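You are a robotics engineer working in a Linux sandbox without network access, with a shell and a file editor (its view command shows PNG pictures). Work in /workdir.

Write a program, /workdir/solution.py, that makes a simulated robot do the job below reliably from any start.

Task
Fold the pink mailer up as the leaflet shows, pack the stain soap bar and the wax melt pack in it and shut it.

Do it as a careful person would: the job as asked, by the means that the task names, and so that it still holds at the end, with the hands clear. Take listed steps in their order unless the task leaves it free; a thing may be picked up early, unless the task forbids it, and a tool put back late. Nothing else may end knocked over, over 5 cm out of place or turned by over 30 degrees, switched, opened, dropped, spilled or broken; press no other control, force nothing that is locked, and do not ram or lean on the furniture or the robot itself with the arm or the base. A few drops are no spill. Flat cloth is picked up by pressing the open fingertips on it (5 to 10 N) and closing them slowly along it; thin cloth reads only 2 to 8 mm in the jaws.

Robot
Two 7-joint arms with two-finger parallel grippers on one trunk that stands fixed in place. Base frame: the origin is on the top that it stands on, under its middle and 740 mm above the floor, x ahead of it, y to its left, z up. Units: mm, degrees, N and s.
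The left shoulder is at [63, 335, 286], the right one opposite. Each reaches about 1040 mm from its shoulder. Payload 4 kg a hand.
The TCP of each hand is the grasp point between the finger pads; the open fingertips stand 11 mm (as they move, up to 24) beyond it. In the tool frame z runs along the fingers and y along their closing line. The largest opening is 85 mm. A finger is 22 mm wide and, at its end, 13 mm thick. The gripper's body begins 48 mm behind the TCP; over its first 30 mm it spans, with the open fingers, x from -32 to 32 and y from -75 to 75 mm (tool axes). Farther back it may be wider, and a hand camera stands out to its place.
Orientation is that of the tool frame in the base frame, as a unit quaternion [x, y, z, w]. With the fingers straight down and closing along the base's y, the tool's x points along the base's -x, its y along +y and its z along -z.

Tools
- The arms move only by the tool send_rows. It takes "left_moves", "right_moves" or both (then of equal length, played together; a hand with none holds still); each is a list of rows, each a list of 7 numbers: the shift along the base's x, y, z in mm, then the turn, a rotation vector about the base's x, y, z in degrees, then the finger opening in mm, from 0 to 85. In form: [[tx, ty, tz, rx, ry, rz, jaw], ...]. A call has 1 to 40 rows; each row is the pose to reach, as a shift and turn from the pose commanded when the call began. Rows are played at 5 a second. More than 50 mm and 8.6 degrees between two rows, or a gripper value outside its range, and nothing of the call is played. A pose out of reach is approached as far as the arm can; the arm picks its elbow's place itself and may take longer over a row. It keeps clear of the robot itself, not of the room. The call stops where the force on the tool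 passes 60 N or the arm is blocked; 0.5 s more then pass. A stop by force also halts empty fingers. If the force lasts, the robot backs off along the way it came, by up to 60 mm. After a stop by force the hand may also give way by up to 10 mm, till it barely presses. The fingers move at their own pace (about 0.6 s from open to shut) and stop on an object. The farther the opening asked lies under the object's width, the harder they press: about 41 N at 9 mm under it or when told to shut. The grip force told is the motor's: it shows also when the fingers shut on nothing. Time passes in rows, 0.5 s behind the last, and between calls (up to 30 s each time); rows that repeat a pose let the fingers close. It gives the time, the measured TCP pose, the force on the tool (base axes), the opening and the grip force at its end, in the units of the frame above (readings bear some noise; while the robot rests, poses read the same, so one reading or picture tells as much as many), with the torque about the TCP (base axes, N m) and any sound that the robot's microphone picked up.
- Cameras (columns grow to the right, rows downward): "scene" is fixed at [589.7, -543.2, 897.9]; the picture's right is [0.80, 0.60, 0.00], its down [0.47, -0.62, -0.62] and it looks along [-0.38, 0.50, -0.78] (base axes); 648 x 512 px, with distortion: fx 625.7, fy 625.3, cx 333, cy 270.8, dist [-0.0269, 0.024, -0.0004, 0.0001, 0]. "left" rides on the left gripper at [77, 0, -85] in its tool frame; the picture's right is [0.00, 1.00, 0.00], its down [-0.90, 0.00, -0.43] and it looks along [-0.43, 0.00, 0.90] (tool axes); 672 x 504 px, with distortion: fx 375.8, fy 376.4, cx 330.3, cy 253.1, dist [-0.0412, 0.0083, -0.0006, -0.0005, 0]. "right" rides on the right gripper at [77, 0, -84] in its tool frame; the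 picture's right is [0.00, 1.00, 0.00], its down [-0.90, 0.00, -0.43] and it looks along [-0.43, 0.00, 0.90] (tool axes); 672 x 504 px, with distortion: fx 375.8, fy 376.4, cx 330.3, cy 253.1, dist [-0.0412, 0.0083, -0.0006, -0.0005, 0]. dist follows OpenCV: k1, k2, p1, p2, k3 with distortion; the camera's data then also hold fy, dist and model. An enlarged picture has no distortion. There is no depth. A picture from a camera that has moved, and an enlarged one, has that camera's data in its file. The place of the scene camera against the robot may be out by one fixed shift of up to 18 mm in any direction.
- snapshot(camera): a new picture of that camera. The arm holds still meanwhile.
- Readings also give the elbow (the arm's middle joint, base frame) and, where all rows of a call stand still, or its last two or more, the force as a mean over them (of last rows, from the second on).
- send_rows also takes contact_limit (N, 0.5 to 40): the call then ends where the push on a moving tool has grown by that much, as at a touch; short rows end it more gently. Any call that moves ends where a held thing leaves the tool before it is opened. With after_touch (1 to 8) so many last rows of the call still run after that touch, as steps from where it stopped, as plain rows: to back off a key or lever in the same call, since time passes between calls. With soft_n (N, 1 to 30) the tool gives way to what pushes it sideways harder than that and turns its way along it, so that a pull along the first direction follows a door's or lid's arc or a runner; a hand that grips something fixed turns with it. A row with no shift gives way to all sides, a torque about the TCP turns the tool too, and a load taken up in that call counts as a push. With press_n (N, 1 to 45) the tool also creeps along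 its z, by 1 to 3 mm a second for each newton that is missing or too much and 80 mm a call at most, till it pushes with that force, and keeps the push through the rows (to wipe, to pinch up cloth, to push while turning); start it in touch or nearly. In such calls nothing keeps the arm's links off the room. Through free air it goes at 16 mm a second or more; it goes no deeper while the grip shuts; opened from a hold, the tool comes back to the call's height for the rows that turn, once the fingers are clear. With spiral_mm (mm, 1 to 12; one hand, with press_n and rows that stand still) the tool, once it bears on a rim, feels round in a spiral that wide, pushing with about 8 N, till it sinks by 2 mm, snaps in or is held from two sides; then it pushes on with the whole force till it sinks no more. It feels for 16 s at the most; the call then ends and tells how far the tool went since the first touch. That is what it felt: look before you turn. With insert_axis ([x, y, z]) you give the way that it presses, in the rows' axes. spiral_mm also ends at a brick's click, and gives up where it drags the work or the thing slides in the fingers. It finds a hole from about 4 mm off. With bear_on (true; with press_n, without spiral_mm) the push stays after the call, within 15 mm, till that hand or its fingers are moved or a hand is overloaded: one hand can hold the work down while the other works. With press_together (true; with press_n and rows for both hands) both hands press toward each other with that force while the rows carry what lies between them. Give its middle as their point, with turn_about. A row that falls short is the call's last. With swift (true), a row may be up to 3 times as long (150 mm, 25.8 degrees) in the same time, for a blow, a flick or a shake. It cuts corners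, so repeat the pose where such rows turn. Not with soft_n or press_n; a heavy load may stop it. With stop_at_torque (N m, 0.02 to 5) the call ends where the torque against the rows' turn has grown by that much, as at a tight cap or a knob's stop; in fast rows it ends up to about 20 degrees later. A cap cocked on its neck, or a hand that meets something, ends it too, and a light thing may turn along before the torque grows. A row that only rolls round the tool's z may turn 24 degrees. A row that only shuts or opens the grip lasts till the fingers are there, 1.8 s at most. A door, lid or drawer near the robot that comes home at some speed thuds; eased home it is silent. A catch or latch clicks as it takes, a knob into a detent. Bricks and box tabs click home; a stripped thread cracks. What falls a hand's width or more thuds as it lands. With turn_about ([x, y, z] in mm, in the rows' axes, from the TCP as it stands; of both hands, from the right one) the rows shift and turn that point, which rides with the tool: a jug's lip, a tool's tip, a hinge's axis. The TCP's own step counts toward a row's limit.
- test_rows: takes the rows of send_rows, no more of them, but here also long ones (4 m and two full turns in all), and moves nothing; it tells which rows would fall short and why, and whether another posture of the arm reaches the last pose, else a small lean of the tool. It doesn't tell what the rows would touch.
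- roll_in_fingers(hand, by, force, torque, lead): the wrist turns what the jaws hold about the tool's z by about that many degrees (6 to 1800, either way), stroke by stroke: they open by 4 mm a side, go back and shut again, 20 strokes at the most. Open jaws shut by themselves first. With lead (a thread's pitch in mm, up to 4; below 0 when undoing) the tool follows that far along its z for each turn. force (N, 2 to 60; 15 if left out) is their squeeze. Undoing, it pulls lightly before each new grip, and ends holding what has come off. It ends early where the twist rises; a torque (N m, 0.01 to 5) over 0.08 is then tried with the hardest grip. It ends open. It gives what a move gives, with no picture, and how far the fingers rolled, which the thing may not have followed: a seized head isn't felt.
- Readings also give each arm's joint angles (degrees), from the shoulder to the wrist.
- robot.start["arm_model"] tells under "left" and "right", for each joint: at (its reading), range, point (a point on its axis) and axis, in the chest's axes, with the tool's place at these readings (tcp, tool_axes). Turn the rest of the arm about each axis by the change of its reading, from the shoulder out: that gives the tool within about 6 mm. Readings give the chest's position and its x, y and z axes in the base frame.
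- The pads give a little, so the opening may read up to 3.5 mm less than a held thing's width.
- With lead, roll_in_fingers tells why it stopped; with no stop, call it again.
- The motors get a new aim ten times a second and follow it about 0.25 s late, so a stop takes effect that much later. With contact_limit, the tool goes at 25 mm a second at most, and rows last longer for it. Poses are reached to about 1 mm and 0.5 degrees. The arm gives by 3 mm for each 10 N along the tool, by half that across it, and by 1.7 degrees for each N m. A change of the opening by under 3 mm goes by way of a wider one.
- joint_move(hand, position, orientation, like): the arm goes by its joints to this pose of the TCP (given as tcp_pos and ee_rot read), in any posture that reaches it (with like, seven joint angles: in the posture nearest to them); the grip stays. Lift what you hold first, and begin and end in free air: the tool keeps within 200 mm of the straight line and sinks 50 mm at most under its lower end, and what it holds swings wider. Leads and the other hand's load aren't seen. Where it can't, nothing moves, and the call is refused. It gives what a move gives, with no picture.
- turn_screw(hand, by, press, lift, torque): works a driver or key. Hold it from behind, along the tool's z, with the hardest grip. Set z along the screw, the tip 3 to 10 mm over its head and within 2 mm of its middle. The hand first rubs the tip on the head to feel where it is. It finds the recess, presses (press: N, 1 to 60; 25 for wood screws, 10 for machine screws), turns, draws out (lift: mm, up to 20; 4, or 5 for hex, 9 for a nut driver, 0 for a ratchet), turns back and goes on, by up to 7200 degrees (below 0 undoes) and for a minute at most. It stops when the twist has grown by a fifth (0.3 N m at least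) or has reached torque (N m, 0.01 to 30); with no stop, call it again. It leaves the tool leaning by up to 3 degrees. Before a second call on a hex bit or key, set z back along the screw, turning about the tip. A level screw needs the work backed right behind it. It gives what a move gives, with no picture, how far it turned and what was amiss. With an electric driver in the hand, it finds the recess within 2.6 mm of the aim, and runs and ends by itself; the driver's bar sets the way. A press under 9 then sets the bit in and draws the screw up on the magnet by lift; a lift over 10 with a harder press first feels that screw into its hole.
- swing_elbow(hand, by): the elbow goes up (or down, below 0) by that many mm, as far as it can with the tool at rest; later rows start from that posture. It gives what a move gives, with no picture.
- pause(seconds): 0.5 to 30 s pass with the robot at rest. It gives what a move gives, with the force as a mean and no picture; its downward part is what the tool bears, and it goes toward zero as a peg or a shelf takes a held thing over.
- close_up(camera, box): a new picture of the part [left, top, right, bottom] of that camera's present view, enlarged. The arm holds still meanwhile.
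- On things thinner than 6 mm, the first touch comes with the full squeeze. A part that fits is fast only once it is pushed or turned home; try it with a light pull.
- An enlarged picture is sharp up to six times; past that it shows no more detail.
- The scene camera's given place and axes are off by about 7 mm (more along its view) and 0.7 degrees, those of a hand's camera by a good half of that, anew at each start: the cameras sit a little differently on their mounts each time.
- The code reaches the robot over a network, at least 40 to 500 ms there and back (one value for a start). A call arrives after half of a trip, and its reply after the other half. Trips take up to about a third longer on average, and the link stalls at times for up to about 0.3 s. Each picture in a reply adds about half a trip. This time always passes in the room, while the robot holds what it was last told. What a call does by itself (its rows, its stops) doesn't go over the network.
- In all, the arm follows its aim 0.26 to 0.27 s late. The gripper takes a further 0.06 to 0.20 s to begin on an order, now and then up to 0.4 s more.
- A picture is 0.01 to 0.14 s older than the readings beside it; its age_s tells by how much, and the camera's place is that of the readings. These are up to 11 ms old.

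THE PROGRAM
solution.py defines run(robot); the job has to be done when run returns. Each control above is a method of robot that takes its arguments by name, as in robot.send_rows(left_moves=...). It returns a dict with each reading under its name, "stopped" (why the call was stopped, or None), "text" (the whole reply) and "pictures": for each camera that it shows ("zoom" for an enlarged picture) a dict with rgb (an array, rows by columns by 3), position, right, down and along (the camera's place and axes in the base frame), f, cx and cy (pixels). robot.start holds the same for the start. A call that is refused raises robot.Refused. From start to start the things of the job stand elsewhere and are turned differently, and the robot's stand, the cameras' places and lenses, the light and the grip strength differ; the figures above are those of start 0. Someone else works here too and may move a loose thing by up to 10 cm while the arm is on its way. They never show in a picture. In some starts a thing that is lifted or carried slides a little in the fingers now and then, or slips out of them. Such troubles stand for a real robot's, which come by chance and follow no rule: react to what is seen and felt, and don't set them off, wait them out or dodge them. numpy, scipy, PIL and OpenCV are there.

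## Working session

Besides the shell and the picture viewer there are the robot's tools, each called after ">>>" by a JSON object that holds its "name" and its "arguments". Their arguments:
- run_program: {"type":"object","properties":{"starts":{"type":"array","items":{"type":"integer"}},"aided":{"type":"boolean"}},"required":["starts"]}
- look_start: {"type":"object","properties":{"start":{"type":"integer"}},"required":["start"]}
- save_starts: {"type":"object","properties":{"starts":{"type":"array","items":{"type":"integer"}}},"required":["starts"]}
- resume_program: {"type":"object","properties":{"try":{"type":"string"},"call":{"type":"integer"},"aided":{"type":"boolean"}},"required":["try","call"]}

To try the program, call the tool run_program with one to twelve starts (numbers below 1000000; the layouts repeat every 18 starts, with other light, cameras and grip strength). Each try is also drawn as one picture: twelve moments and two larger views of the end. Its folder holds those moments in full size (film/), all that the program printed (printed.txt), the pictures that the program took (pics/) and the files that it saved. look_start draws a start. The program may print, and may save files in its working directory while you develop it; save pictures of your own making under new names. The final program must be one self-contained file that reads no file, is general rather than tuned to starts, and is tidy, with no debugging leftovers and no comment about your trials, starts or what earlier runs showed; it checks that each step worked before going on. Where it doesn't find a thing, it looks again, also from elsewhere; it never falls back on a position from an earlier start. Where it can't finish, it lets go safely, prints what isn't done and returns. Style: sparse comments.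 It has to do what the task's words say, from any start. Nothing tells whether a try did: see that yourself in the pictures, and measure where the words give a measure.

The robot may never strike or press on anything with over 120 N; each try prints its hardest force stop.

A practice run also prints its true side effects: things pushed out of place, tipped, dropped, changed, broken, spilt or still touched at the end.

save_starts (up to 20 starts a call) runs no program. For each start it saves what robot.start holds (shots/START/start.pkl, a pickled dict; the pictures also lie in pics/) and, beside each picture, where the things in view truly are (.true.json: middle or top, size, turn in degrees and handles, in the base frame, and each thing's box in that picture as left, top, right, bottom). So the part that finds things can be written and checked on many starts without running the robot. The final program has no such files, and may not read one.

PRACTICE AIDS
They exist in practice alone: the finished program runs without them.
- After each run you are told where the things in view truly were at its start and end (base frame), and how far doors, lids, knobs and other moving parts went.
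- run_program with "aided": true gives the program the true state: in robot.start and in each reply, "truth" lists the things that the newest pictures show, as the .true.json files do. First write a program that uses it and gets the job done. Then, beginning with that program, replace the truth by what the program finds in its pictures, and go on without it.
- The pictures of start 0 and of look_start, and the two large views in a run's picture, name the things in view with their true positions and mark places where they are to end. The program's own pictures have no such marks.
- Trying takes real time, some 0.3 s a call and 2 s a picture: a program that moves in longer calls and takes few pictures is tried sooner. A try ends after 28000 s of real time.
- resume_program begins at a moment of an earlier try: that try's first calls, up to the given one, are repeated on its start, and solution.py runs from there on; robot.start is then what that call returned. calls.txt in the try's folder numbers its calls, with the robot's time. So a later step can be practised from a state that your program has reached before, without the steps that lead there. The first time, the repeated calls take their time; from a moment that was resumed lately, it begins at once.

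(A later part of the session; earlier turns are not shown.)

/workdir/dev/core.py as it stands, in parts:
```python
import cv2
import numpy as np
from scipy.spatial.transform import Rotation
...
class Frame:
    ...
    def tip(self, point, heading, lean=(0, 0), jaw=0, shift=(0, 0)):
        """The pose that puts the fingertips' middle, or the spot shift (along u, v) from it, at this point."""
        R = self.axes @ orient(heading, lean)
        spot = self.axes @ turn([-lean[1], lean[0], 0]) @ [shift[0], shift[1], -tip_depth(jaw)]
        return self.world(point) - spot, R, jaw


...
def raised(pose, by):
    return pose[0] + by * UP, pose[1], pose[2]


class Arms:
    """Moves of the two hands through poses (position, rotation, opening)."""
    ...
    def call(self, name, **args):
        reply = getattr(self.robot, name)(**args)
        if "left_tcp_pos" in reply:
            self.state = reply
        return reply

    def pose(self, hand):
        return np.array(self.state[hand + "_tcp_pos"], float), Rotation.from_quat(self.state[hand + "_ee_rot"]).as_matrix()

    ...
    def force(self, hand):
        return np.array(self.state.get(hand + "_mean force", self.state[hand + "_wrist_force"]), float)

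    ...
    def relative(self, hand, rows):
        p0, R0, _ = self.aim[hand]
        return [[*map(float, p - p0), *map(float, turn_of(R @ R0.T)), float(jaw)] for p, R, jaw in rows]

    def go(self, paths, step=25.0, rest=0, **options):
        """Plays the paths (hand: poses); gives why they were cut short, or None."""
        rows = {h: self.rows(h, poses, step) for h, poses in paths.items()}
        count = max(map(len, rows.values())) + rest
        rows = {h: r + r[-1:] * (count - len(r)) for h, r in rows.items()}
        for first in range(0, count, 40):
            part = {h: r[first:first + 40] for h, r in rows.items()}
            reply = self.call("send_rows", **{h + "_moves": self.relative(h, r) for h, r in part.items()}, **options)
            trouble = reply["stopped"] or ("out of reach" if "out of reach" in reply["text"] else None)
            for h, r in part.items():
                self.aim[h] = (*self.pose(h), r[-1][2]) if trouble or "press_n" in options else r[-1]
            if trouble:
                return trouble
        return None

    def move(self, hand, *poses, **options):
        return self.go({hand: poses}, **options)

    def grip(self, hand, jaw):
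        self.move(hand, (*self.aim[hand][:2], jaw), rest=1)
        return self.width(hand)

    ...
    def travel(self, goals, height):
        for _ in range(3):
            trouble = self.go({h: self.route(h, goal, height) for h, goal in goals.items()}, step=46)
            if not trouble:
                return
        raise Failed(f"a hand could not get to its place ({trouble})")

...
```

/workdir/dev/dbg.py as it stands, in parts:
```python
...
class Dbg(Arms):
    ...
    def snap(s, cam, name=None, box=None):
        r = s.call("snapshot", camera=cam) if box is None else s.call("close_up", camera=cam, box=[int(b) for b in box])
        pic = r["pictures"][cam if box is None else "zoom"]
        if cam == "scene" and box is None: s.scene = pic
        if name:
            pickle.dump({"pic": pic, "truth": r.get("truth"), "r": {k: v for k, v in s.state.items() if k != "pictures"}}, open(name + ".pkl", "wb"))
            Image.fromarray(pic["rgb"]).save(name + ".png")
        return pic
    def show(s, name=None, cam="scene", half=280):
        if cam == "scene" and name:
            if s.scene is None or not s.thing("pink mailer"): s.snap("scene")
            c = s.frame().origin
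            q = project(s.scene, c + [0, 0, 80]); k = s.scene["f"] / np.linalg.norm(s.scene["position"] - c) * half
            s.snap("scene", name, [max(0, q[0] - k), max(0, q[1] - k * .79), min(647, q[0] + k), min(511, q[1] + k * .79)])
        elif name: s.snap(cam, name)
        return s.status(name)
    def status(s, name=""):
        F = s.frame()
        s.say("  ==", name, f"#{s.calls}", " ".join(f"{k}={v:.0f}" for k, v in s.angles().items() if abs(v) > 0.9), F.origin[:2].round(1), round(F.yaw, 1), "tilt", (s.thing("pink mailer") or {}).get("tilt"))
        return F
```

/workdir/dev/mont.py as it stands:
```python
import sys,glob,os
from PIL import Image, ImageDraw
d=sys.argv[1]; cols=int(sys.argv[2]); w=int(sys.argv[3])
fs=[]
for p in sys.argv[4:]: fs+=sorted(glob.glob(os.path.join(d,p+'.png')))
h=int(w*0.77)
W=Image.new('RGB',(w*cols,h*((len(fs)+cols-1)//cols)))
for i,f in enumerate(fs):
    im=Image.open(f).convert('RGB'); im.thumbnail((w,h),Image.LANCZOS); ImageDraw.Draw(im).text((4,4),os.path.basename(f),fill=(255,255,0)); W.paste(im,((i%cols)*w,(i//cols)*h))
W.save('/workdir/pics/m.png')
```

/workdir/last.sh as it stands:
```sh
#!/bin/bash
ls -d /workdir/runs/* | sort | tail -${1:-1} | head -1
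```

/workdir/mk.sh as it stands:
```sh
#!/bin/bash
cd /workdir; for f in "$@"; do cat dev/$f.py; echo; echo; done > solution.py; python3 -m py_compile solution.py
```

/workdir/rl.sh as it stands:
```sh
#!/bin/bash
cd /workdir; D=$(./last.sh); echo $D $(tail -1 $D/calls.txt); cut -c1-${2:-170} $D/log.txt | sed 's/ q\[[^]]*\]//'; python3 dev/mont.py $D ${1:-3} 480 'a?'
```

View /workdir/pics/m.png

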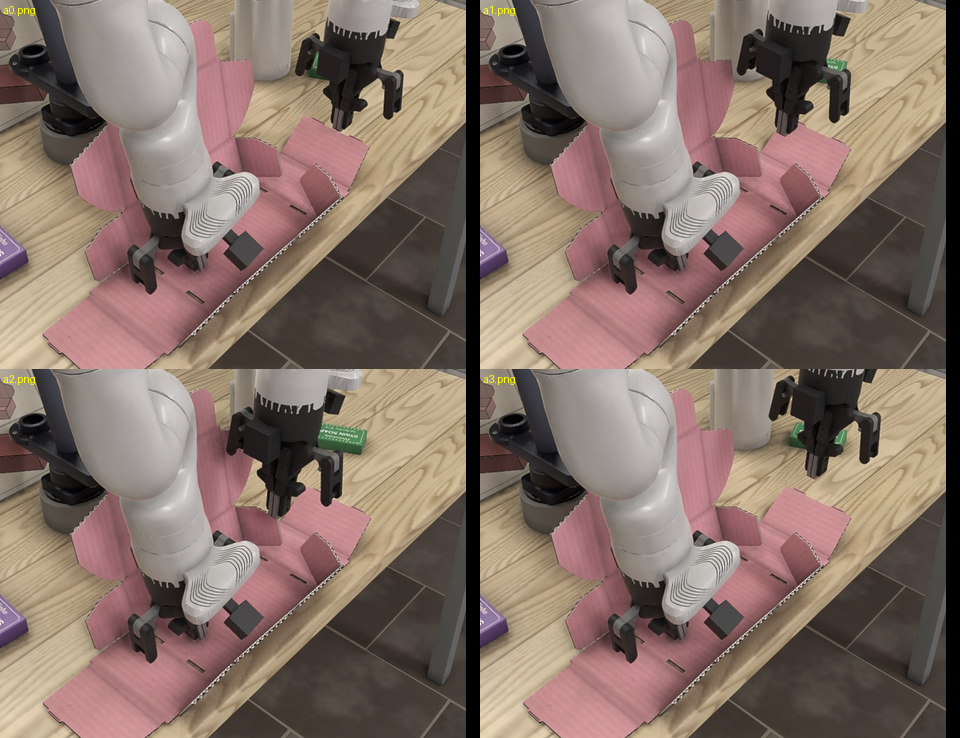

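```bash
cd /workdir
cat >> dev/core.py <<'E'

    def lift(self, hand, by=30):
        """Draws the hand back along its fingers and takes its aim from where it then rests."""
        p, R, jaw = self.aim[hand]
        self.move(hand, (p - by * R[:, 2], R, jaw), step=15, rest=1)
        self.aim[hand] = (*self.pose(hand), jaw)
E
cat > dev/e16.py <<'E'
def run(robot):
    g = Dbg(robot); g.snap("scene")
    F = g.status()
    h, s = "left", 1
    E = lambda u, z: F.tip([u, 0, z], 0, (0, -3), 0, (-11, 0))
    g.move(h, E(228, 70), E(228, 26))
    g.move(h, E(214, 28), E(206, 35), E(196, 36), step=10)
    g.move(h, E(186, 31), step=10)
    g.move(h, E(172, 58), step=12)
    g.move(h, E(152, 80), step=12)
    g.show("a0")
    g.move(h, E(125, 92), step=12)
    g.move(h, E(100, 95), step=12)
    g.move(h, E(70, 92), step=12)
    g.show("a1")
    g.move(h, E(130, 92), E(195, 90))
    g.show("a2")
    def inner(u, z, jaw, lean): return F.tip([u, 0, z], -90, (lean, -8), jaw, (-jaw / 2, 0))
    g.travel({h: inner(195, 85, 60, 0)}, 60)
    for a in ((130,85,60,5),(100,88,60,15),(66,84,55,20),(56,68,50,20)): g.move(h, inner(*a), step=15)
    g.show("a3")
    for a in ((58,50,44,14),(66,34,34,8),(78,24,22,3)): g.move(h, inner(*a), step=8)
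    g.show("a4")
    g.move(h, inner(90,20,10,0), rest=1)
    g.grip(h, 0)
    g.show("a5")
    g.grip(h, 40)
    g.move(h, raised(g.aim[h], 80))
    g.snap("scene"); g.status()
    g.show("a6")
E
./mk.sh core dbg ops e16
```

```text
(no output)
```

>>> {"name": "resume_program", "arguments": {"try": "026_start10", "call": 97, "aided": true}}

```text
start 10: the program ran to its end; ended at 219 s after 30 calls; force stops 1, the hardest at 63 N; side effects: gift box is still touched; gift box right inner is still touched; picture: runs/027_start10/film.png
truly, at the start (base frame, mm): pink mailer middle [214.0, 93.0, 2.0], turned 112.0 degrees; stain soap bar middle [166.0, 394.0, 10.0], turned -157.0 degrees; pink mailer inside top [210.0, 92.0, 3.0], turned 112.0 degrees; wax melt pack middle [89.0, -202.0, 10.0], turned -3.0 degrees; pink mailer left front ear middle [343.0, 15.0, 2.0], turned to -0.0 degrees (shut 90.0, open 0.0); pink mailer front wall middle [298.0, 128.0, 2.0], turned to 0.0 degrees (shut 90.0, open 0.0); pink mailer left outer wall middle [264.0, -27.0, 2.0], turned to -0.0 degrees (shut 90.0, open 0.0); pink mailer left wall top middle [277.0, -59.0, 2.0], turned to 0.0 degrees (shut 90.0, open 0.0); pink mailer left inner wall middle [290.0, -91.0, 2.0], turned to 0.0 degrees (shut 90.0, open 0.0); pink mailer left back ear middle [178.0, -53.0, 2.0], turned to 0.0 degrees (shut 90.0, open 0.0); pink mailer right front ear middle [250.0, 239.0, 2.0], turned to -0.0 degrees (shut 90.0, open 0.0); pink mailer back wall middle [130.0, 59.0, 2.0], turned to -0.0 degrees (shut 90.0, open 0.0); pink mailer right outer wall middle [165.0, 213.0, 2.0], turned to -0.0 degrees (shut 90.0, open 0.0); pink mailer right wall top middle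 [151.0, 246.0, 2.0], turned to 0.0 degrees (shut 90.0, open 0.0); pink mailer left lid wing middle [90.0, -77.0, 2.0], turned to 0.0 degrees (shut 90.0, open 0.0)
truly, at the end (base frame, mm): pink mailer middle [284.0, 6.0, 2.0], turned 90.0 degrees; stain soap bar middle [166.0, 394.0, 10.0], turned -157.0 degrees; pink mailer inside top [280.0, 6.0, 3.0], turned 90.0 degrees; wax melt pack middle [89.0, -202.0, 10.0], turned -3.0 degrees; pink mailer right inner wall middle [283.0, 127.0, 82.0], turned to 67.8 degrees (shut 90.0, open 0.0); pink mailer left outer wall middle [285.0, -124.0, 2.0], turned to 0.6 degrees (shut 90.0, open 0.0); pink mailer right wall top middle [283.0, 144.0, 55.0], turned to 6.3 degrees (shut 90.0, open 0.0); pink mailer left front ear middle [359.0, -114.0, 28.0], turned to -3.1 degrees (shut 90.0, open 0.0); pink mailer left back ear middle [214.0, -115.0, 29.0], turned to -4.5 degrees (shut 90.0, open 0.0); pink mailer front wall middle [357.0, 7.0, 29.0], turned to 62.3 degrees (shut 90.0, open 0.0); pink mailer right front ear middle [334.0, 110.0, 40.0], turned to 70.5 degrees (shut 90.0, open 0.0); pink mailer back wall middle [214.0, 6.0, 31.0], turned to 70.6 degrees (shut 90.0, open 0.0); pink mailer right lid wing middle [191.0, 116.0, 118.0], turned to 0.5 degrees (shut 90.0, open 0.0); pink mailer right back ear middle [238.0, 108.0, 38.0], turned to 73.2 degrees (shut 90.0, open 0.0); pink mailer right outer wall middle [283.0, 124.0, 27.0], turned to 52.9 degrees (shut 90.0, open 0.0); pink mailer left wall top middle [285.0, -159.0, 2.0], turned to -1.0 degrees (shut 90.0, open 0.0)
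truly, parts that move: pink mailer left front ear turns from 90 (shut) to 0 (open) degrees: -0 at the start, -3.1 to -0 on the way, -3.1 at the end; pink mailer front wall turns from 90 (shut) to 0 (open) degrees: 0 at the start, 0 to 62.3 on the way, 62.3 at the end; pink mailer left outer wall turns from 90 (shut) to 0 (open) degrees: -0 at the start, -0 to 0.6 on the way, 0.6 at the end; pink mailer left wall top turns from 90 (shut) to 0 (open) degrees: 0 at the start, -1.2 to 0 on the way, -1 at the end; pink mailer left inner wall turns from 90 (shut) to 0 (open) degrees: 0 at the start, 0 to 1.3 on the way, 1 at the end; pink mailer left back ear turns from 90 (shut) to 0 (open) degrees: 0 at the start, -4.5 to 0 on the way, -4.5 at the end; pink mailer right front ear turns from 90 (shut) to 0 (open) degrees: -0 at the start, -0 to 94.1 on the way, 70.5 at the end; pink mailer back wall turns from 90 (shut) to 0 (open) degrees: -0 at the start, -0 to 73.1 on the way, 70.6 at the end
```

```bash
cd /workdir; ./rl.sh 4
```

```text
/workdir/runs/027_start10 127 218.8 s close_up
  ==  #1 ri=36 lfe=-3 lbe=-4 F=61 B=73 lt=-1 rbe=70 rfe=70 [ 2.83e+02 -2.00e-01] 90.0 tilt 0
#2 t183 l tip[239,-1,25] e[0.3,-1.4,-1.1] F[0.4,0.1,0.0] w0.0 ri=36 lfe=-3 lbe=-4 F=61 B=73 L=8 rbe=70
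#3 t185 l tip[207,-1,36] e[-0.4,-1.3,0.1] F[-0.4,0.9,0.7] w0.0 ri=58 rt=6 rfe=70
#4 t186 l tip[196,-1,31] e[-0.3,-1.2,-0.4] F[0.8,-0.1,0.1] w0.0 ri=65 rt=7 ro=2
#5 t188 l tip[182,-1,58] e[-0.6,-1.3,-0.4] F[0.6,-0.4,-0.6] w0.0 ro=13
#6 t189 l tip[163,-1,80] e[0.0,-1.2,-0.1] F[1.2,1.0,0.3] w0.0 rt=9 ro=27
  == a0 #7 ri=66 rt=9 lfe=-3 lbe=-4 F=61 B=73 ro=27 rfe=70 rbe=70 lt=-1 [283.   0.] 90.0 tilt 0
#8 t191 l tip[136,-1,92] e[-0.2,-0.7,-0.5] F[0.3,0.2,0.4] w0.0 ri=69 ro=43
#9 t192 l tip[111,-1,95] e[-0.1,-1.1,0.1] F[0.5,0.0,-0.1] w0.0 ro=58 rbe=76 B=71
#10 t194 l tip[80,-1,92] e[-1.0,-0.8,0.3] F[-0.5,-0.4,1.5] w0.0 ro=76 rbe=84 rfe=82
  == a1 #11 ri=69 rt=10 ro=76 rbe=84 rfe=82 lfe=-3 F=61 lbe=-4 B=70 lt=-1 L=8 [283.   0.] 90.0 tilt 0
#12 t196 l tip[204,-1,90] e[-1.0,-1.6,0.0] F[0.7,-0.3,-0.1] w0.0 ri=37 rt=1 ro=36 rfe=70 rbe=70
  == a2 #13 ri=37 rt=1 lfe=-3 F=61 lbe=-4 B=70 lt=-1 ro=36 rfe=70 rbe=70 li=1 [2.832e+02 2.000e-01] 90.0 tilt 0
#14 t200 l tip[224,-1,86] e[-0.5,-1.2,0.5] F[-0.0,0.8,-0.2] w60.2 
#15 t202 l tip[158,-1,83] e[-0.9,-1.1,0.5] F[1.2,0.8,1.1] w59.7 ri=62 rt=7 ro=57 rbe=75
#16 t204 l tip[128,0,81] e[-0.1,-1.0,1.0] F[1.5,0.1,1.2] w59.7 ri=58 ro=77 rfe=82 rbe=84
#17 t205 l tip[91,-1,75] e[0.3,-1.6,0.4] F[1.0,-0.5,0.9] w54.9 ri=63 ro=91 rfe=92 rbe=92
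#18 t207 l tip[78,0,60] e[-0.9,-1.0,0.6] F[0.1,0.5,1.5] w50.0 rt=12 ri=83 rfe=94 rbe=95
  == a3 #19 rt=12 ri=83 ro=92 rfe=94 rbe=94 lfe=-3 F=61 lbe=-4 B=70 lt=-1 L=8 [283.2   0.8] 90.0 tilt 0
#20 t208 l tip[78,-2,46] e[-0.4,-2.3,0.9] F[0.6,0.5,3.6] w44.3 rt=10 ri=108 rfe=90 rbe=90
#21 t210 l tip[79,-2,44] e[-2.8,-1.9,11.3] F[1.9,5.8,28.8] w42.0 rt=13 ri=110
#22 t211 l tip[79,-2,44] e[-7.7,-1.8,18.3] F[-5.3,7.8,43.7] w41.2 rt=15
  == a4 #23 rt=16 ri=109 ro=90 rfe=90 rbe=91 lfe=-3 F=62 lbe=-4 B=70 lt=-1 L=8 [283.8   1. ] 90.0 tilt 0
#24 t213 l tip[79,-2,44] e[-13.0,-2.2,21.5] F[-12.5,9.6,49.6] w41.1 rt=17
#25 t214 l tip[80,-2,43] e[-13.0,-2.3,21.4] F[-12.8,9.3,50.0] w41.1 
  == a5 #26 rt=18 ri=108 ro=90 rfe=91 rbe=91 lfe=-3 F=62 lbe=-4 B=70 lt=-1 L=8 [284.   1.] 90.0 tilt 0
#27 t216 l tip[81,-3,42] e[-11.6,-3.2,19.3] F[-13.9,7.5,40.7] w45.5 ri=108
#28 t218 l tip[88,-2,101] e[-0.2,-2.0,-0.7] F[0.7,0.3,-0.1] w41.0 ri=68 rt=6 F=62 rfe=71 rbe=73 ro=53
  ==  #29 ri=68 rt=6 lfe=-3 lbe=-4 F=62 rfe=70 B=71 rbe=73 ro=53 lt=-1 L=7 [283.8   6.4] 90.3 tilt 0
  == a6 #30 ri=68 rt=6 lfe=-3 lbe=-4 F=62 rfe=70 B=71 rbe=73 ro=53 lt=-1 L=7 [283.8   6.4] 90.3 tilt 0
```

View /workdir/pics/m.png

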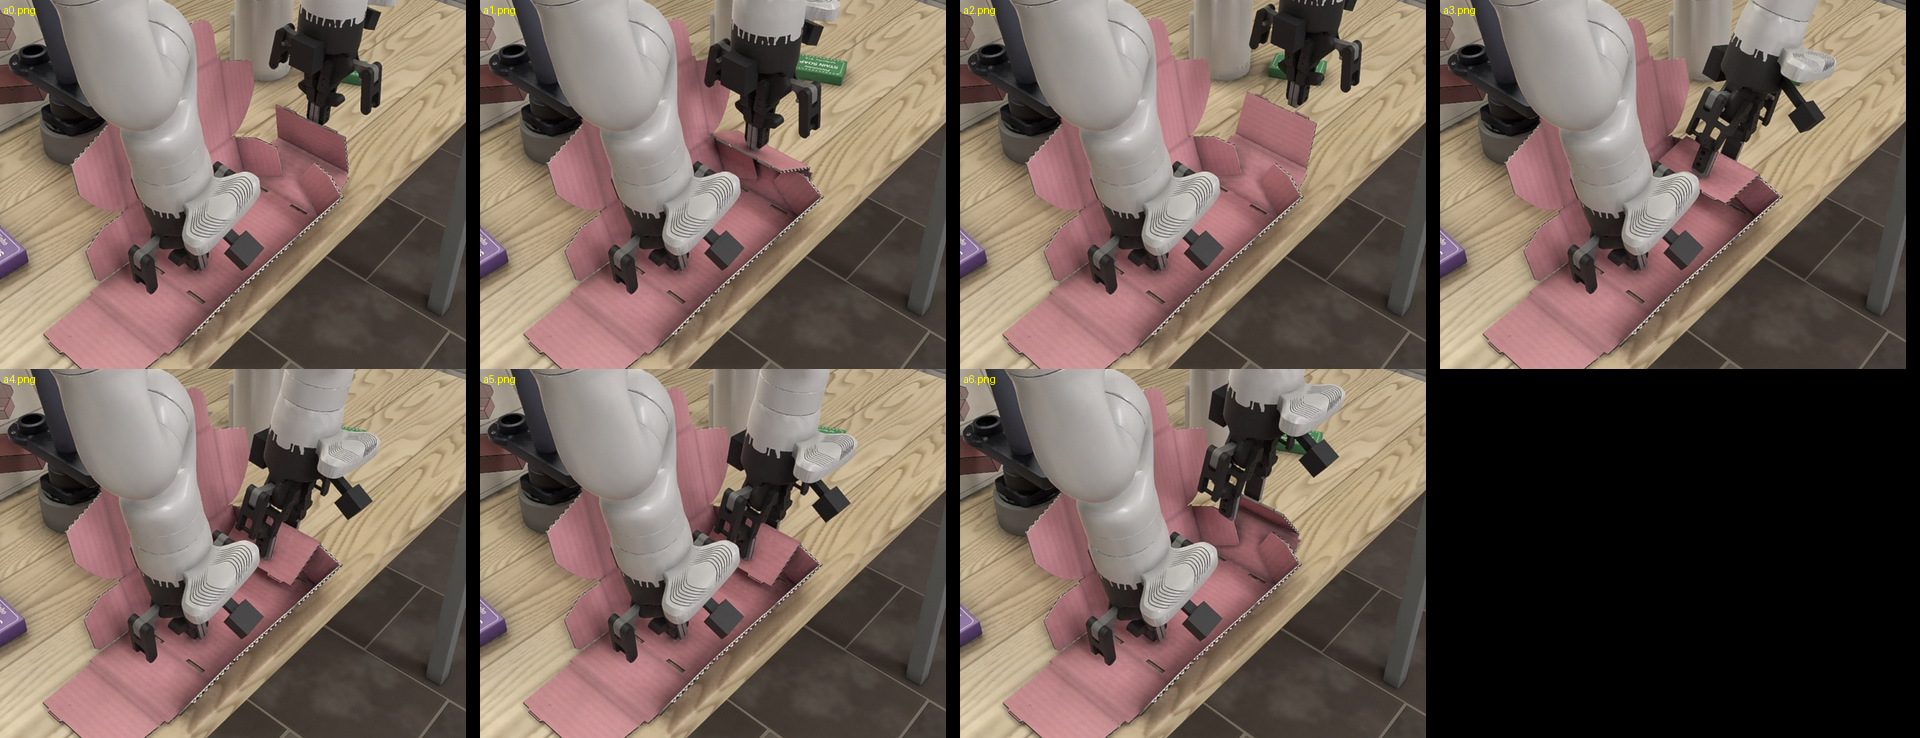

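```bash
cd /workdir
cat > dev/e16.py <<'E'
def run(robot):
    g = Dbg(robot); g.snap("scene")
    F = g.status()
    h, s = "left", 1
    def inner(u, z, jaw, lean): return F.tip([u, 0, z], -90, (lean, -5), jaw, (-jaw / 2, 0))
    g.travel({h: inner(195, 85, 40, 0)}, 60)
    g.move(h, inner(130,85,40,5), inner(100,86,35,15), inner(80,82,26,20), step=15)
    for a in ((84,75,19,18),(85,69,16,14),(85,62,16,10)): g.move(h, inner(*a), step=5)
    g.show("a0")
    for a in ((85,54,16,6),(85,44,16,3)):
        g.move(h, inner(*a), step=5)
        if g.force(h)[2] > 35: return
    g.move(h, inner(85,26,16,0), step=6)
    g.show("a1")
    g.move(h, F.tip([94.6, 0, 24], -90, (0, -5), 0), rest=2)
    g.show("a2")
    g.grip(h, 30)
    g.move(h, raised(g.aim[h], 80))
    g.snap("scene"); g.status()
    g.show("a3", half=150)
E
./mk.sh core dbg ops e16
```

```text
(no output)
```

>>> {"name": "resume_program", "arguments": {"try": "027_start10", "call": 110, "aided": true}}

```text
start 10: the program ran to its end; ended at 211 s after 9 calls; force stops 0; side effects: gift box is still touched; gift box right side is still touched; gift box right inner is still touched; picture: runs/028_start10/film.png
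truly, at the start (base frame, mm): pink mailer middle [214.0, 93.0, 2.0], turned 112.0 degrees; stain soap bar middle [166.0, 394.0, 10.0], turned -157.0 degrees; pink mailer inside top [210.0, 92.0, 3.0], turned 112.0 degrees; wax melt pack middle [89.0, -202.0, 10.0], turned -3.0 degrees; pink mailer left front ear middle [343.0, 15.0, 2.0], turned to -0.0 degrees (shut 90.0, open 0.0); pink mailer front wall middle [298.0, 128.0, 2.0], turned to 0.0 degrees (shut 90.0, open 0.0); pink mailer left outer wall middle [264.0, -27.0, 2.0], turned to -0.0 degrees (shut 90.0, open 0.0); pink mailer left wall top middle [277.0, -59.0, 2.0], turned to 0.0 degrees (shut 90.0, open 0.0); pink mailer left inner wall middle [290.0, -91.0, 2.0], turned to 0.0 degrees (shut 90.0, open 0.0); pink mailer left back ear middle [178.0, -53.0, 2.0], turned to 0.0 degrees (shut 90.0, open 0.0); pink mailer right front ear middle [250.0, 239.0, 2.0], turned to -0.0 degrees (shut 90.0, open 0.0); pink mailer back wall middle [130.0, 59.0, 2.0], turned to -0.0 degrees (shut 90.0, open 0.0); pink mailer right outer wall middle [165.0, 213.0, 2.0], turned to -0.0 degrees (shut 90.0, open 0.0); pink mailer right wall top middle [151.0, 246.0, 2.0], turned to 0.0 degrees (shut 90.0, open 0.0); pink mailer left lid wing middle [90.0, -77.0, 2.0], turned to 0.0 degrees (shut 90.0, open 0.0)
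truly, at the end (base frame, mm): pink mailer middle [283.0, 1.0, 2.0], turned 90.0 degrees; stain soap bar middle [166.0, 394.0, 10.0], turned -157.0 degrees; pink mailer inside top [279.0, 1.0, 3.0], turned 90.0 degrees; wax melt pack middle [89.0, -202.0, 10.0], turned -3.0 degrees; pink mailer right wall top middle [283.0, 98.0, 68.0], turned to 13.3 degrees (shut 90.0, open 0.0); pink mailer right inner wall middle [283.0, 71.0, 55.0], turned to 108.7 degrees (shut 90.0, open 0.0); pink mailer right outer wall middle [283.0, 99.0, 33.0], turned to 90.0 degrees (shut 90.0, open 0.0); pink mailer right front ear middle [334.0, 96.0, 41.0], turned to 90.1 degrees (shut 90.0, open 0.0); pink mailer right back ear middle [238.0, 95.0, 39.0], turned to 90.5 degrees (shut 90.0, open 0.0); pink mailer left outer wall middle [284.0, -129.0, 2.0], turned to 0.2 degrees (shut 90.0, open 0.0); pink mailer left front ear middle [359.0, -120.0, 27.0], turned to -3.1 degrees (shut 90.0, open 0.0); pink mailer front wall middle [358.0, 1.0, 29.0], turned to 61.2 degrees (shut 90.0, open 0.0); pink mailer left back ear middle [212.0, -120.0, 29.0], turned to -4.5 degrees (shut 90.0, open 0.0); pink mailer back wall middle [213.0, 1.0, 31.0], turned to 69.7 degrees (shut 90.0, open 0.0); pink mailer right lid wing middle [190.0, 111.0, 117.0], turned to 0.5 degrees (shut 90.0, open 0.0); pink mailer left wall top middle [284.0, -164.0, 2.0], turned to -1.1 degrees (shut 90.0, open 0.0)
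truly, parts that move: pink mailer left front ear turns from 90 (shut) to 0 (open) degrees: -0 at the start, -3.1 to -0 on the way, -3.1 at the end; pink mailer front wall turns from 90 (shut) to 0 (open) degrees: 0 at the start, 0 to 61.2 on the way, 61.2 at the end; pink mailer left outer wall turns from 90 (shut) to 0 (open) degrees: -0 at the start, -0 to 0.2 on the way, 0.2 at the end; pink mailer left wall top turns from 90 (shut) to 0 (open) degrees: 0 at the start, -1.1 to 0 on the way, -1.1 at the end; pink mailer left inner wall turns from 90 (shut) to 0 (open) degrees: 0 at the start, 0 to 1 on the way, 1 at the end; pink mailer left back ear turns from 90 (shut) to 0 (open) degrees: 0 at the start, -4.5 to 0 on the way, -4.5 at the end; pink mailer right front ear turns from 90 (shut) to 0 (open) degrees: -0 at the start, -0 to 90.1 on the way, 90.1 at the end; pink mailer back wall turns from 90 (shut) to 0 (open) degrees: -0 at the start, -0 to 73.1 on the way, 69.7 at the end
```

```bash
cd /workdir; ./rl.sh 4
```

```text
/workdir/runs/028_start10 119 211.2 s send_rows
  ==  #1 ri=37 rt=1 lfe=-3 F=61 lbe=-4 B=70 lt=-1 ro=36 rfe=70 rbe=70 [2.832e+02 2.000e-01] 90.0 tilt 0
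#2 t201 l tip[215,-1,85] e[0.3,-0.5,-0.2] F[0.3,0.1,0.2] w39.9 ri=37 lfe=-3 F=61 lbe=-4 B=70 ro=36 rfe=70 rbe=70
#3 t203 l tip[92,0,78] e[0.4,-0.4,-0.0] F[1.7,-0.4,1.5] w25.9 rt=8 ri=59 ro=90 rfe=90 rbe=89
#4 t205 l tip[93,-1,74] e[0.2,-0.6,1.7] F[-0.1,0.1,3.6] w19.2 rt=10 ri=71 ro=87 rfe=88
#5 t207 l tip[93,-1,70] e[1.1,-0.9,3.0] F[1.0,-0.2,4.0] w16.3 ri=87
    ['stopped in row 1 (left hand): the held thing left the tool; the commanded pose is now the measured one']
#6 t208 l tip[94,-1,71] e[3.0,-1.1,9.7] F[0.2,0.2,2.2] w15.9 rt=8 ri=85
    ['stopped in row 1 (left hand): the held thing left the tool; the commanded pose is now the measured one']
  == a0 #7 rt=8 ri=84 ro=88 rfe=88 rbe=89 lfe=-3 F=61 lbe=-4 B=70 lt=-1 [283.2   0.8] 90.0 tilt 0
#8 t210 l tip[91,-2,62] e[-0.9,-1.6,9.0] F[3.4,3.2,24.0] w17.5 rt=12 ri=108 ro=90 rfe=90
#9 t211 l tip[88,-2,61] e[-3.6,-1.3,16.6] F[2.2,7.2,43.4] w24.5 
```

View /workdir/pics/m.png

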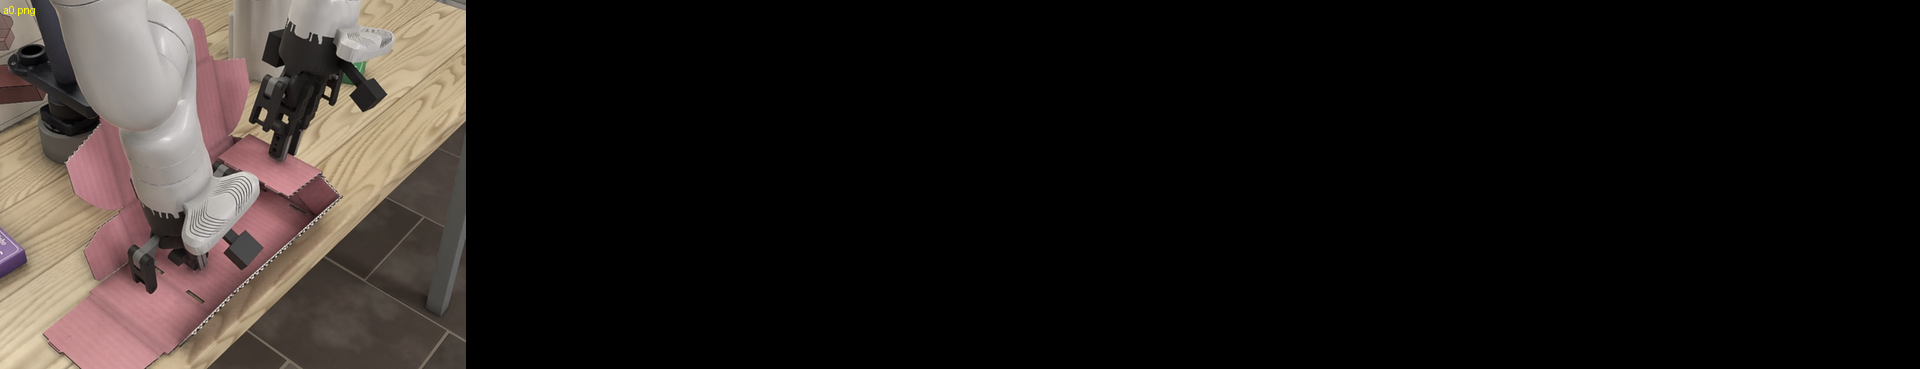

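```bash
cd /workdir
python3 - <<'E'
s=open('dev/core.py').read()
a=s.index("    def go(self"); b=s.index("    def move(self")
s=s[:a]+'''    def go(self, paths, step=25.0, rest=0, carrying=False, **options):
        """Plays the paths (hand: poses); gives why they were cut short, or None."""
        rows = {h: self.rows(h, poses, step) for h, poses in paths.items()}
        count = max(map(len, rows.values())) + rest
        rows = {h: r + r[-1:] * (count - len(r)) for h, r in rows.items()}
        first = restarts = 0
        while first < count:
            part = {h: r[first:first + 40] for h, r in rows.items()}
            reply = self.call("send_rows", **{h + "_moves": self.relative(h, r) for h, r in part.items()}, **options)
            trouble = reply["stopped"] or ("out of reach" if "out of reach" in reply["text"] else None)
            for h, r in part.items():
                self.aim[h] = (*self.pose(h), r[-1][2]) if trouble or "press_n" in options else r[-1]
            row = re.search(r"stopped in row (\\d+)", reply["text"])
            if trouble and row and "left the tool" in reply["text"] and not carrying and restarts < 6:
                left = {h: r[first + int(row[1]) - 1:] for h, r in rows.items()}
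                rows = {h: self.rows(h, r, step + 1) for h, r in left.items()}
                first, restarts, count = 0, restarts + 1, max(map(len, rows.values()))
                rows = {h: r + r[-1:] * (count - len(r)) for h, r in rows.items()}
            elif trouble:
                return trouble
            else:
                first += 40
        return None

'''+s[b:]
s=s.replace("import cv2\n","import re\n\nimport cv2\n")
open('dev/core.py','w').write(s)
E
cat > dev/e16.py <<'E'
def run(robot):
    g = Dbg(robot); g.snap("scene")
    F = g.status()
    h, s = "left", 1
    Q = lambda v, z: F.tip([70, v, z], -90, (8, -5), 0, (0, 11))
    g.move(h, F.tip([215, -60, 90], -30), F.tip([180, -125, 80], -80), Q(-110, 80), Q(-105, 40))
    for v in (-70, -60, -56, -100):
        g.move(h, Q(v, 42), step=10)
    g.move(h, Q(-60, 42), step=40); g.move(h, Q(-75, 42), step=2)
    P = lambda u, v, z, lean=0: F.tip([u, v, z], 180, (0, lean))
    g.move(h, Q(-100, 120))
    g.travel({h: F.tip([70, 145, 250], -60)}, 290)
    g.move(h, F.tip([70, 145, 205], -60))
    for v in (75, 60, 45):
        g.move(h, F.tip([70, v, 215], -60), step=12)
    g.show("a0")
    g.move(h, F.tip([70, 120, 215], -60), step=6)
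    g.show("a1")
E
./mk.sh core dbg ops e16
```

```text
(no output)
```

>>> {"name": "resume_program", "arguments": {"try": "027_start10", "call": 110, "aided": true}}

```text
start 10: the program ran to its end; ended at 225 s after 17 calls; force stops 0; side effects: gift box is still touched; picture: runs/029_start10/film.png
truly, at the start (base frame, mm): pink mailer middle [214.0, 93.0, 2.0], turned 112.0 degrees; stain soap bar middle [166.0, 394.0, 10.0], turned -157.0 degrees; pink mailer inside top [210.0, 92.0, 3.0], turned 112.0 degrees; wax melt pack middle [89.0, -202.0, 10.0], turned -3.0 degrees; pink mailer left front ear middle [343.0, 15.0, 2.0], turned to -0.0 degrees (shut 90.0, open 0.0); pink mailer front wall middle [298.0, 128.0, 2.0], turned to 0.0 degrees (shut 90.0, open 0.0); pink mailer left outer wall middle [264.0, -27.0, 2.0], turned to -0.0 degrees (shut 90.0, open 0.0); pink mailer left wall top middle [277.0, -59.0, 2.0], turned to 0.0 degrees (shut 90.0, open 0.0); pink mailer left inner wall middle [290.0, -91.0, 2.0], turned to 0.0 degrees (shut 90.0, open 0.0); pink mailer left back ear middle [178.0, -53.0, 2.0], turned to 0.0 degrees (shut 90.0, open 0.0); pink mailer right front ear middle [250.0, 239.0, 2.0], turned to -0.0 degrees (shut 90.0, open 0.0); pink mailer back wall middle [130.0, 59.0, 2.0], turned to -0.0 degrees (shut 90.0, open 0.0); pink mailer right outer wall middle [165.0, 213.0, 2.0], turned to -0.0 degrees (shut 90.0, open 0.0); pink mailer right wall top middle [151.0, 246.0, 2.0], turned to 0.0 degrees (shut 90.0, open 0.0); pink mailer left lid wing middle [90.0, -77.0, 2.0], turned to 0.0 degrees (shut 90.0, open 0.0)
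truly, at the end (base frame, mm): pink mailer middle [283.0, 1.0, 2.0], turned 90.0 degrees; stain soap bar middle [166.0, 394.0, 10.0], turned -157.0 degrees; pink mailer inside top [279.0, 1.0, 3.0], turned 90.0 degrees; wax melt pack middle [89.0, -202.0, 10.0], turned -3.0 degrees; pink mailer left outer wall middle [284.0, -129.0, 2.0], turned to 0.2 degrees (shut 90.0, open 0.0); pink mailer left front ear middle [352.0, -119.0, 30.0], turned to -3.1 degrees (shut 90.0, open 0.0); pink mailer front wall middle [350.0, 2.0, 32.0], turned to 75.5 degrees (shut 90.0, open 0.0); pink mailer left back ear middle [218.0, -120.0, 31.0], turned to -4.5 degrees (shut 90.0, open 0.0); pink mailer back wall middle [220.0, 1.0, 33.0], turned to 81.3 degrees (shut 90.0, open 0.0); pink mailer tuck flap middle [214.0, 1.0, 207.0], turned to 0.4 degrees (shut 90.0, open 0.0); pink mailer left wall top middle [284.0, -163.0, 2.0], turned to -1.1 degrees (shut 90.0, open 0.0); pink mailer left lid wing middle [215.0, -109.0, 122.0], turned to 0.5 degrees (shut 90.0, open 0.0); pink mailer right lid wing middle [214.0, 111.0, 122.0], turned to 0.5 degrees (shut 90.0, open 0.0); pink mailer lid middle [214.0, 1.0, 121.0], turned to 8.2 degrees (shut 90.0, open 0.0); pink mailer left inner wall middle [284.0, -198.0, 2.0], turned to 1.0 degrees (shut 90.0, open 0.0); pink mailer right front ear middle [325.0, 105.0, 37.0], turned to 70.3 degrees (shut 90.0, open 0.0)
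truly, parts that move: pink mailer left front ear turns from 90 (shut) to 0 (open) degrees: -0 at the start, -3.1 to -0 on the way, -3.1 at the end; pink mailer front wall turns from 90 (shut) to 0 (open) degrees: 0 at the start, 0 to 90.1 on the way, 75.5 at the end; pink mailer left outer wall turns from 90 (shut) to 0 (open) degrees: -0 at the start, -0 to 0.2 on the way, 0.2 at the end; pink mailer left wall top turns from 90 (shut) to 0 (open) degrees: 0 at the start, -1.1 to 0 on the way, -1.1 at the end; pink mailer left inner wall turns from 90 (shut) to 0 (open) degrees: 0 at the start, 0 to 1 on the way, 1 at the end; pink mailer left back ear turns from 90 (shut) to 0 (open) degrees: 0 at the start, -4.5 to 0 on the way, -4.5 at the end; pink mailer right front ear turns from 90 (shut) to 0 (open) degrees: -0 at the start, -0 to 73.1 on the way, 70.3 at the end; pink mailer back wall turns from 90 (shut) to 0 (open) degrees: -0 at the start, -0 to 89 on the way, 81.3 at the end
```

```bash
cd /workdir; ./rl.sh 4
```

```text
/workdir/runs/029_start10 127 224.7 s close_up
  ==  #1 ri=37 rt=1 lfe=-3 F=61 lbe=-4 B=70 lt=-1 ro=36 rfe=70 rbe=70 [2.832e+02 2.000e-01] 90.0 tilt 0
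#2 t201 l tip[70,-116,38] e[-0.3,-0.4,-0.7] F[0.4,0.2,0.2] w0.0 rfe=70 F=61 lfe=-3 lbe=-4 B=70 ro=36 L=8
#3 t203 l tip[70,-82,41] e[0.5,-0.7,-0.3] F[0.9,-1.2,0.9] w0.0 F=79 ri=37 rbe=70
#4 t204 l tip[70,-74,41] e[0.7,-2.7,0.4] F[1.0,-2.9,0.4] w0.0 rfe=73 F=87 ro=20
#5 t205 l tip[71,-71,41] e[0.9,-4.0,0.5] F[1.6,-4.5,0.5] w0.0 F=90 ro=8
#6 t206 l tip[70,-112,41] e[0.1,-0.7,0.3] F[0.1,0.0,0.4] w0.0 rfe=71 F=76 ro=22
#7 t208 l tip[70,-73,41] e[0.4,-2.3,0.5] F[-1.1,-3.7,0.5] w0.0 F=87 ro=16
#8 t210 l tip[69,-87,41] e[0.2,-0.7,-0.2] F[-1.0,0.2,0.2] w0.0 F=76 ro=21
#9 t212 l tip[70,-112,119] e[0.4,-0.7,-0.2] F[0.2,-0.1,1.0] w0.0 
#10 t215 l tip[70,146,250] e[0.4,0.8,0.1] F[-0.8,-0.1,0.4] w0.0 
#11 t216 l tip[69,144,203] e[0.1,-1.3,-1.5] F[0.4,0.0,-0.3] w0.0 
#12 t218 l tip[71,74,214] e[1.3,-1.0,-0.6] F[0.4,0.6,-0.5] w0.0 B=85
#13 t219 l tip[69,60,215] e[-0.0,-0.2,-0.4] F[0.4,0.0,-0.5] w0.0 L=11
#14 t220 l tip[70,45,214] e[0.3,-0.5,-0.6] F[-0.2,0.4,0.6] w0.0 B=89 L=13
  == a0 #15 lbe=-4 lfe=-3 B=89 F=76 lt=-1 L=13 li=1 rfe=70 [283.2   1. ] 90.0 tilt 0
#16 t224 l tip[70,120,215] e[0.6,-0.4,-0.0] F[-0.4,0.6,0.2] w0.0 B=81 L=8
  == a1 #17 lfe=-3 F=76 lbe=-4 B=81 lt=-1 L=8 li=1 rfe=70 [283.2   1.2] 90.0 tilt 0
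```

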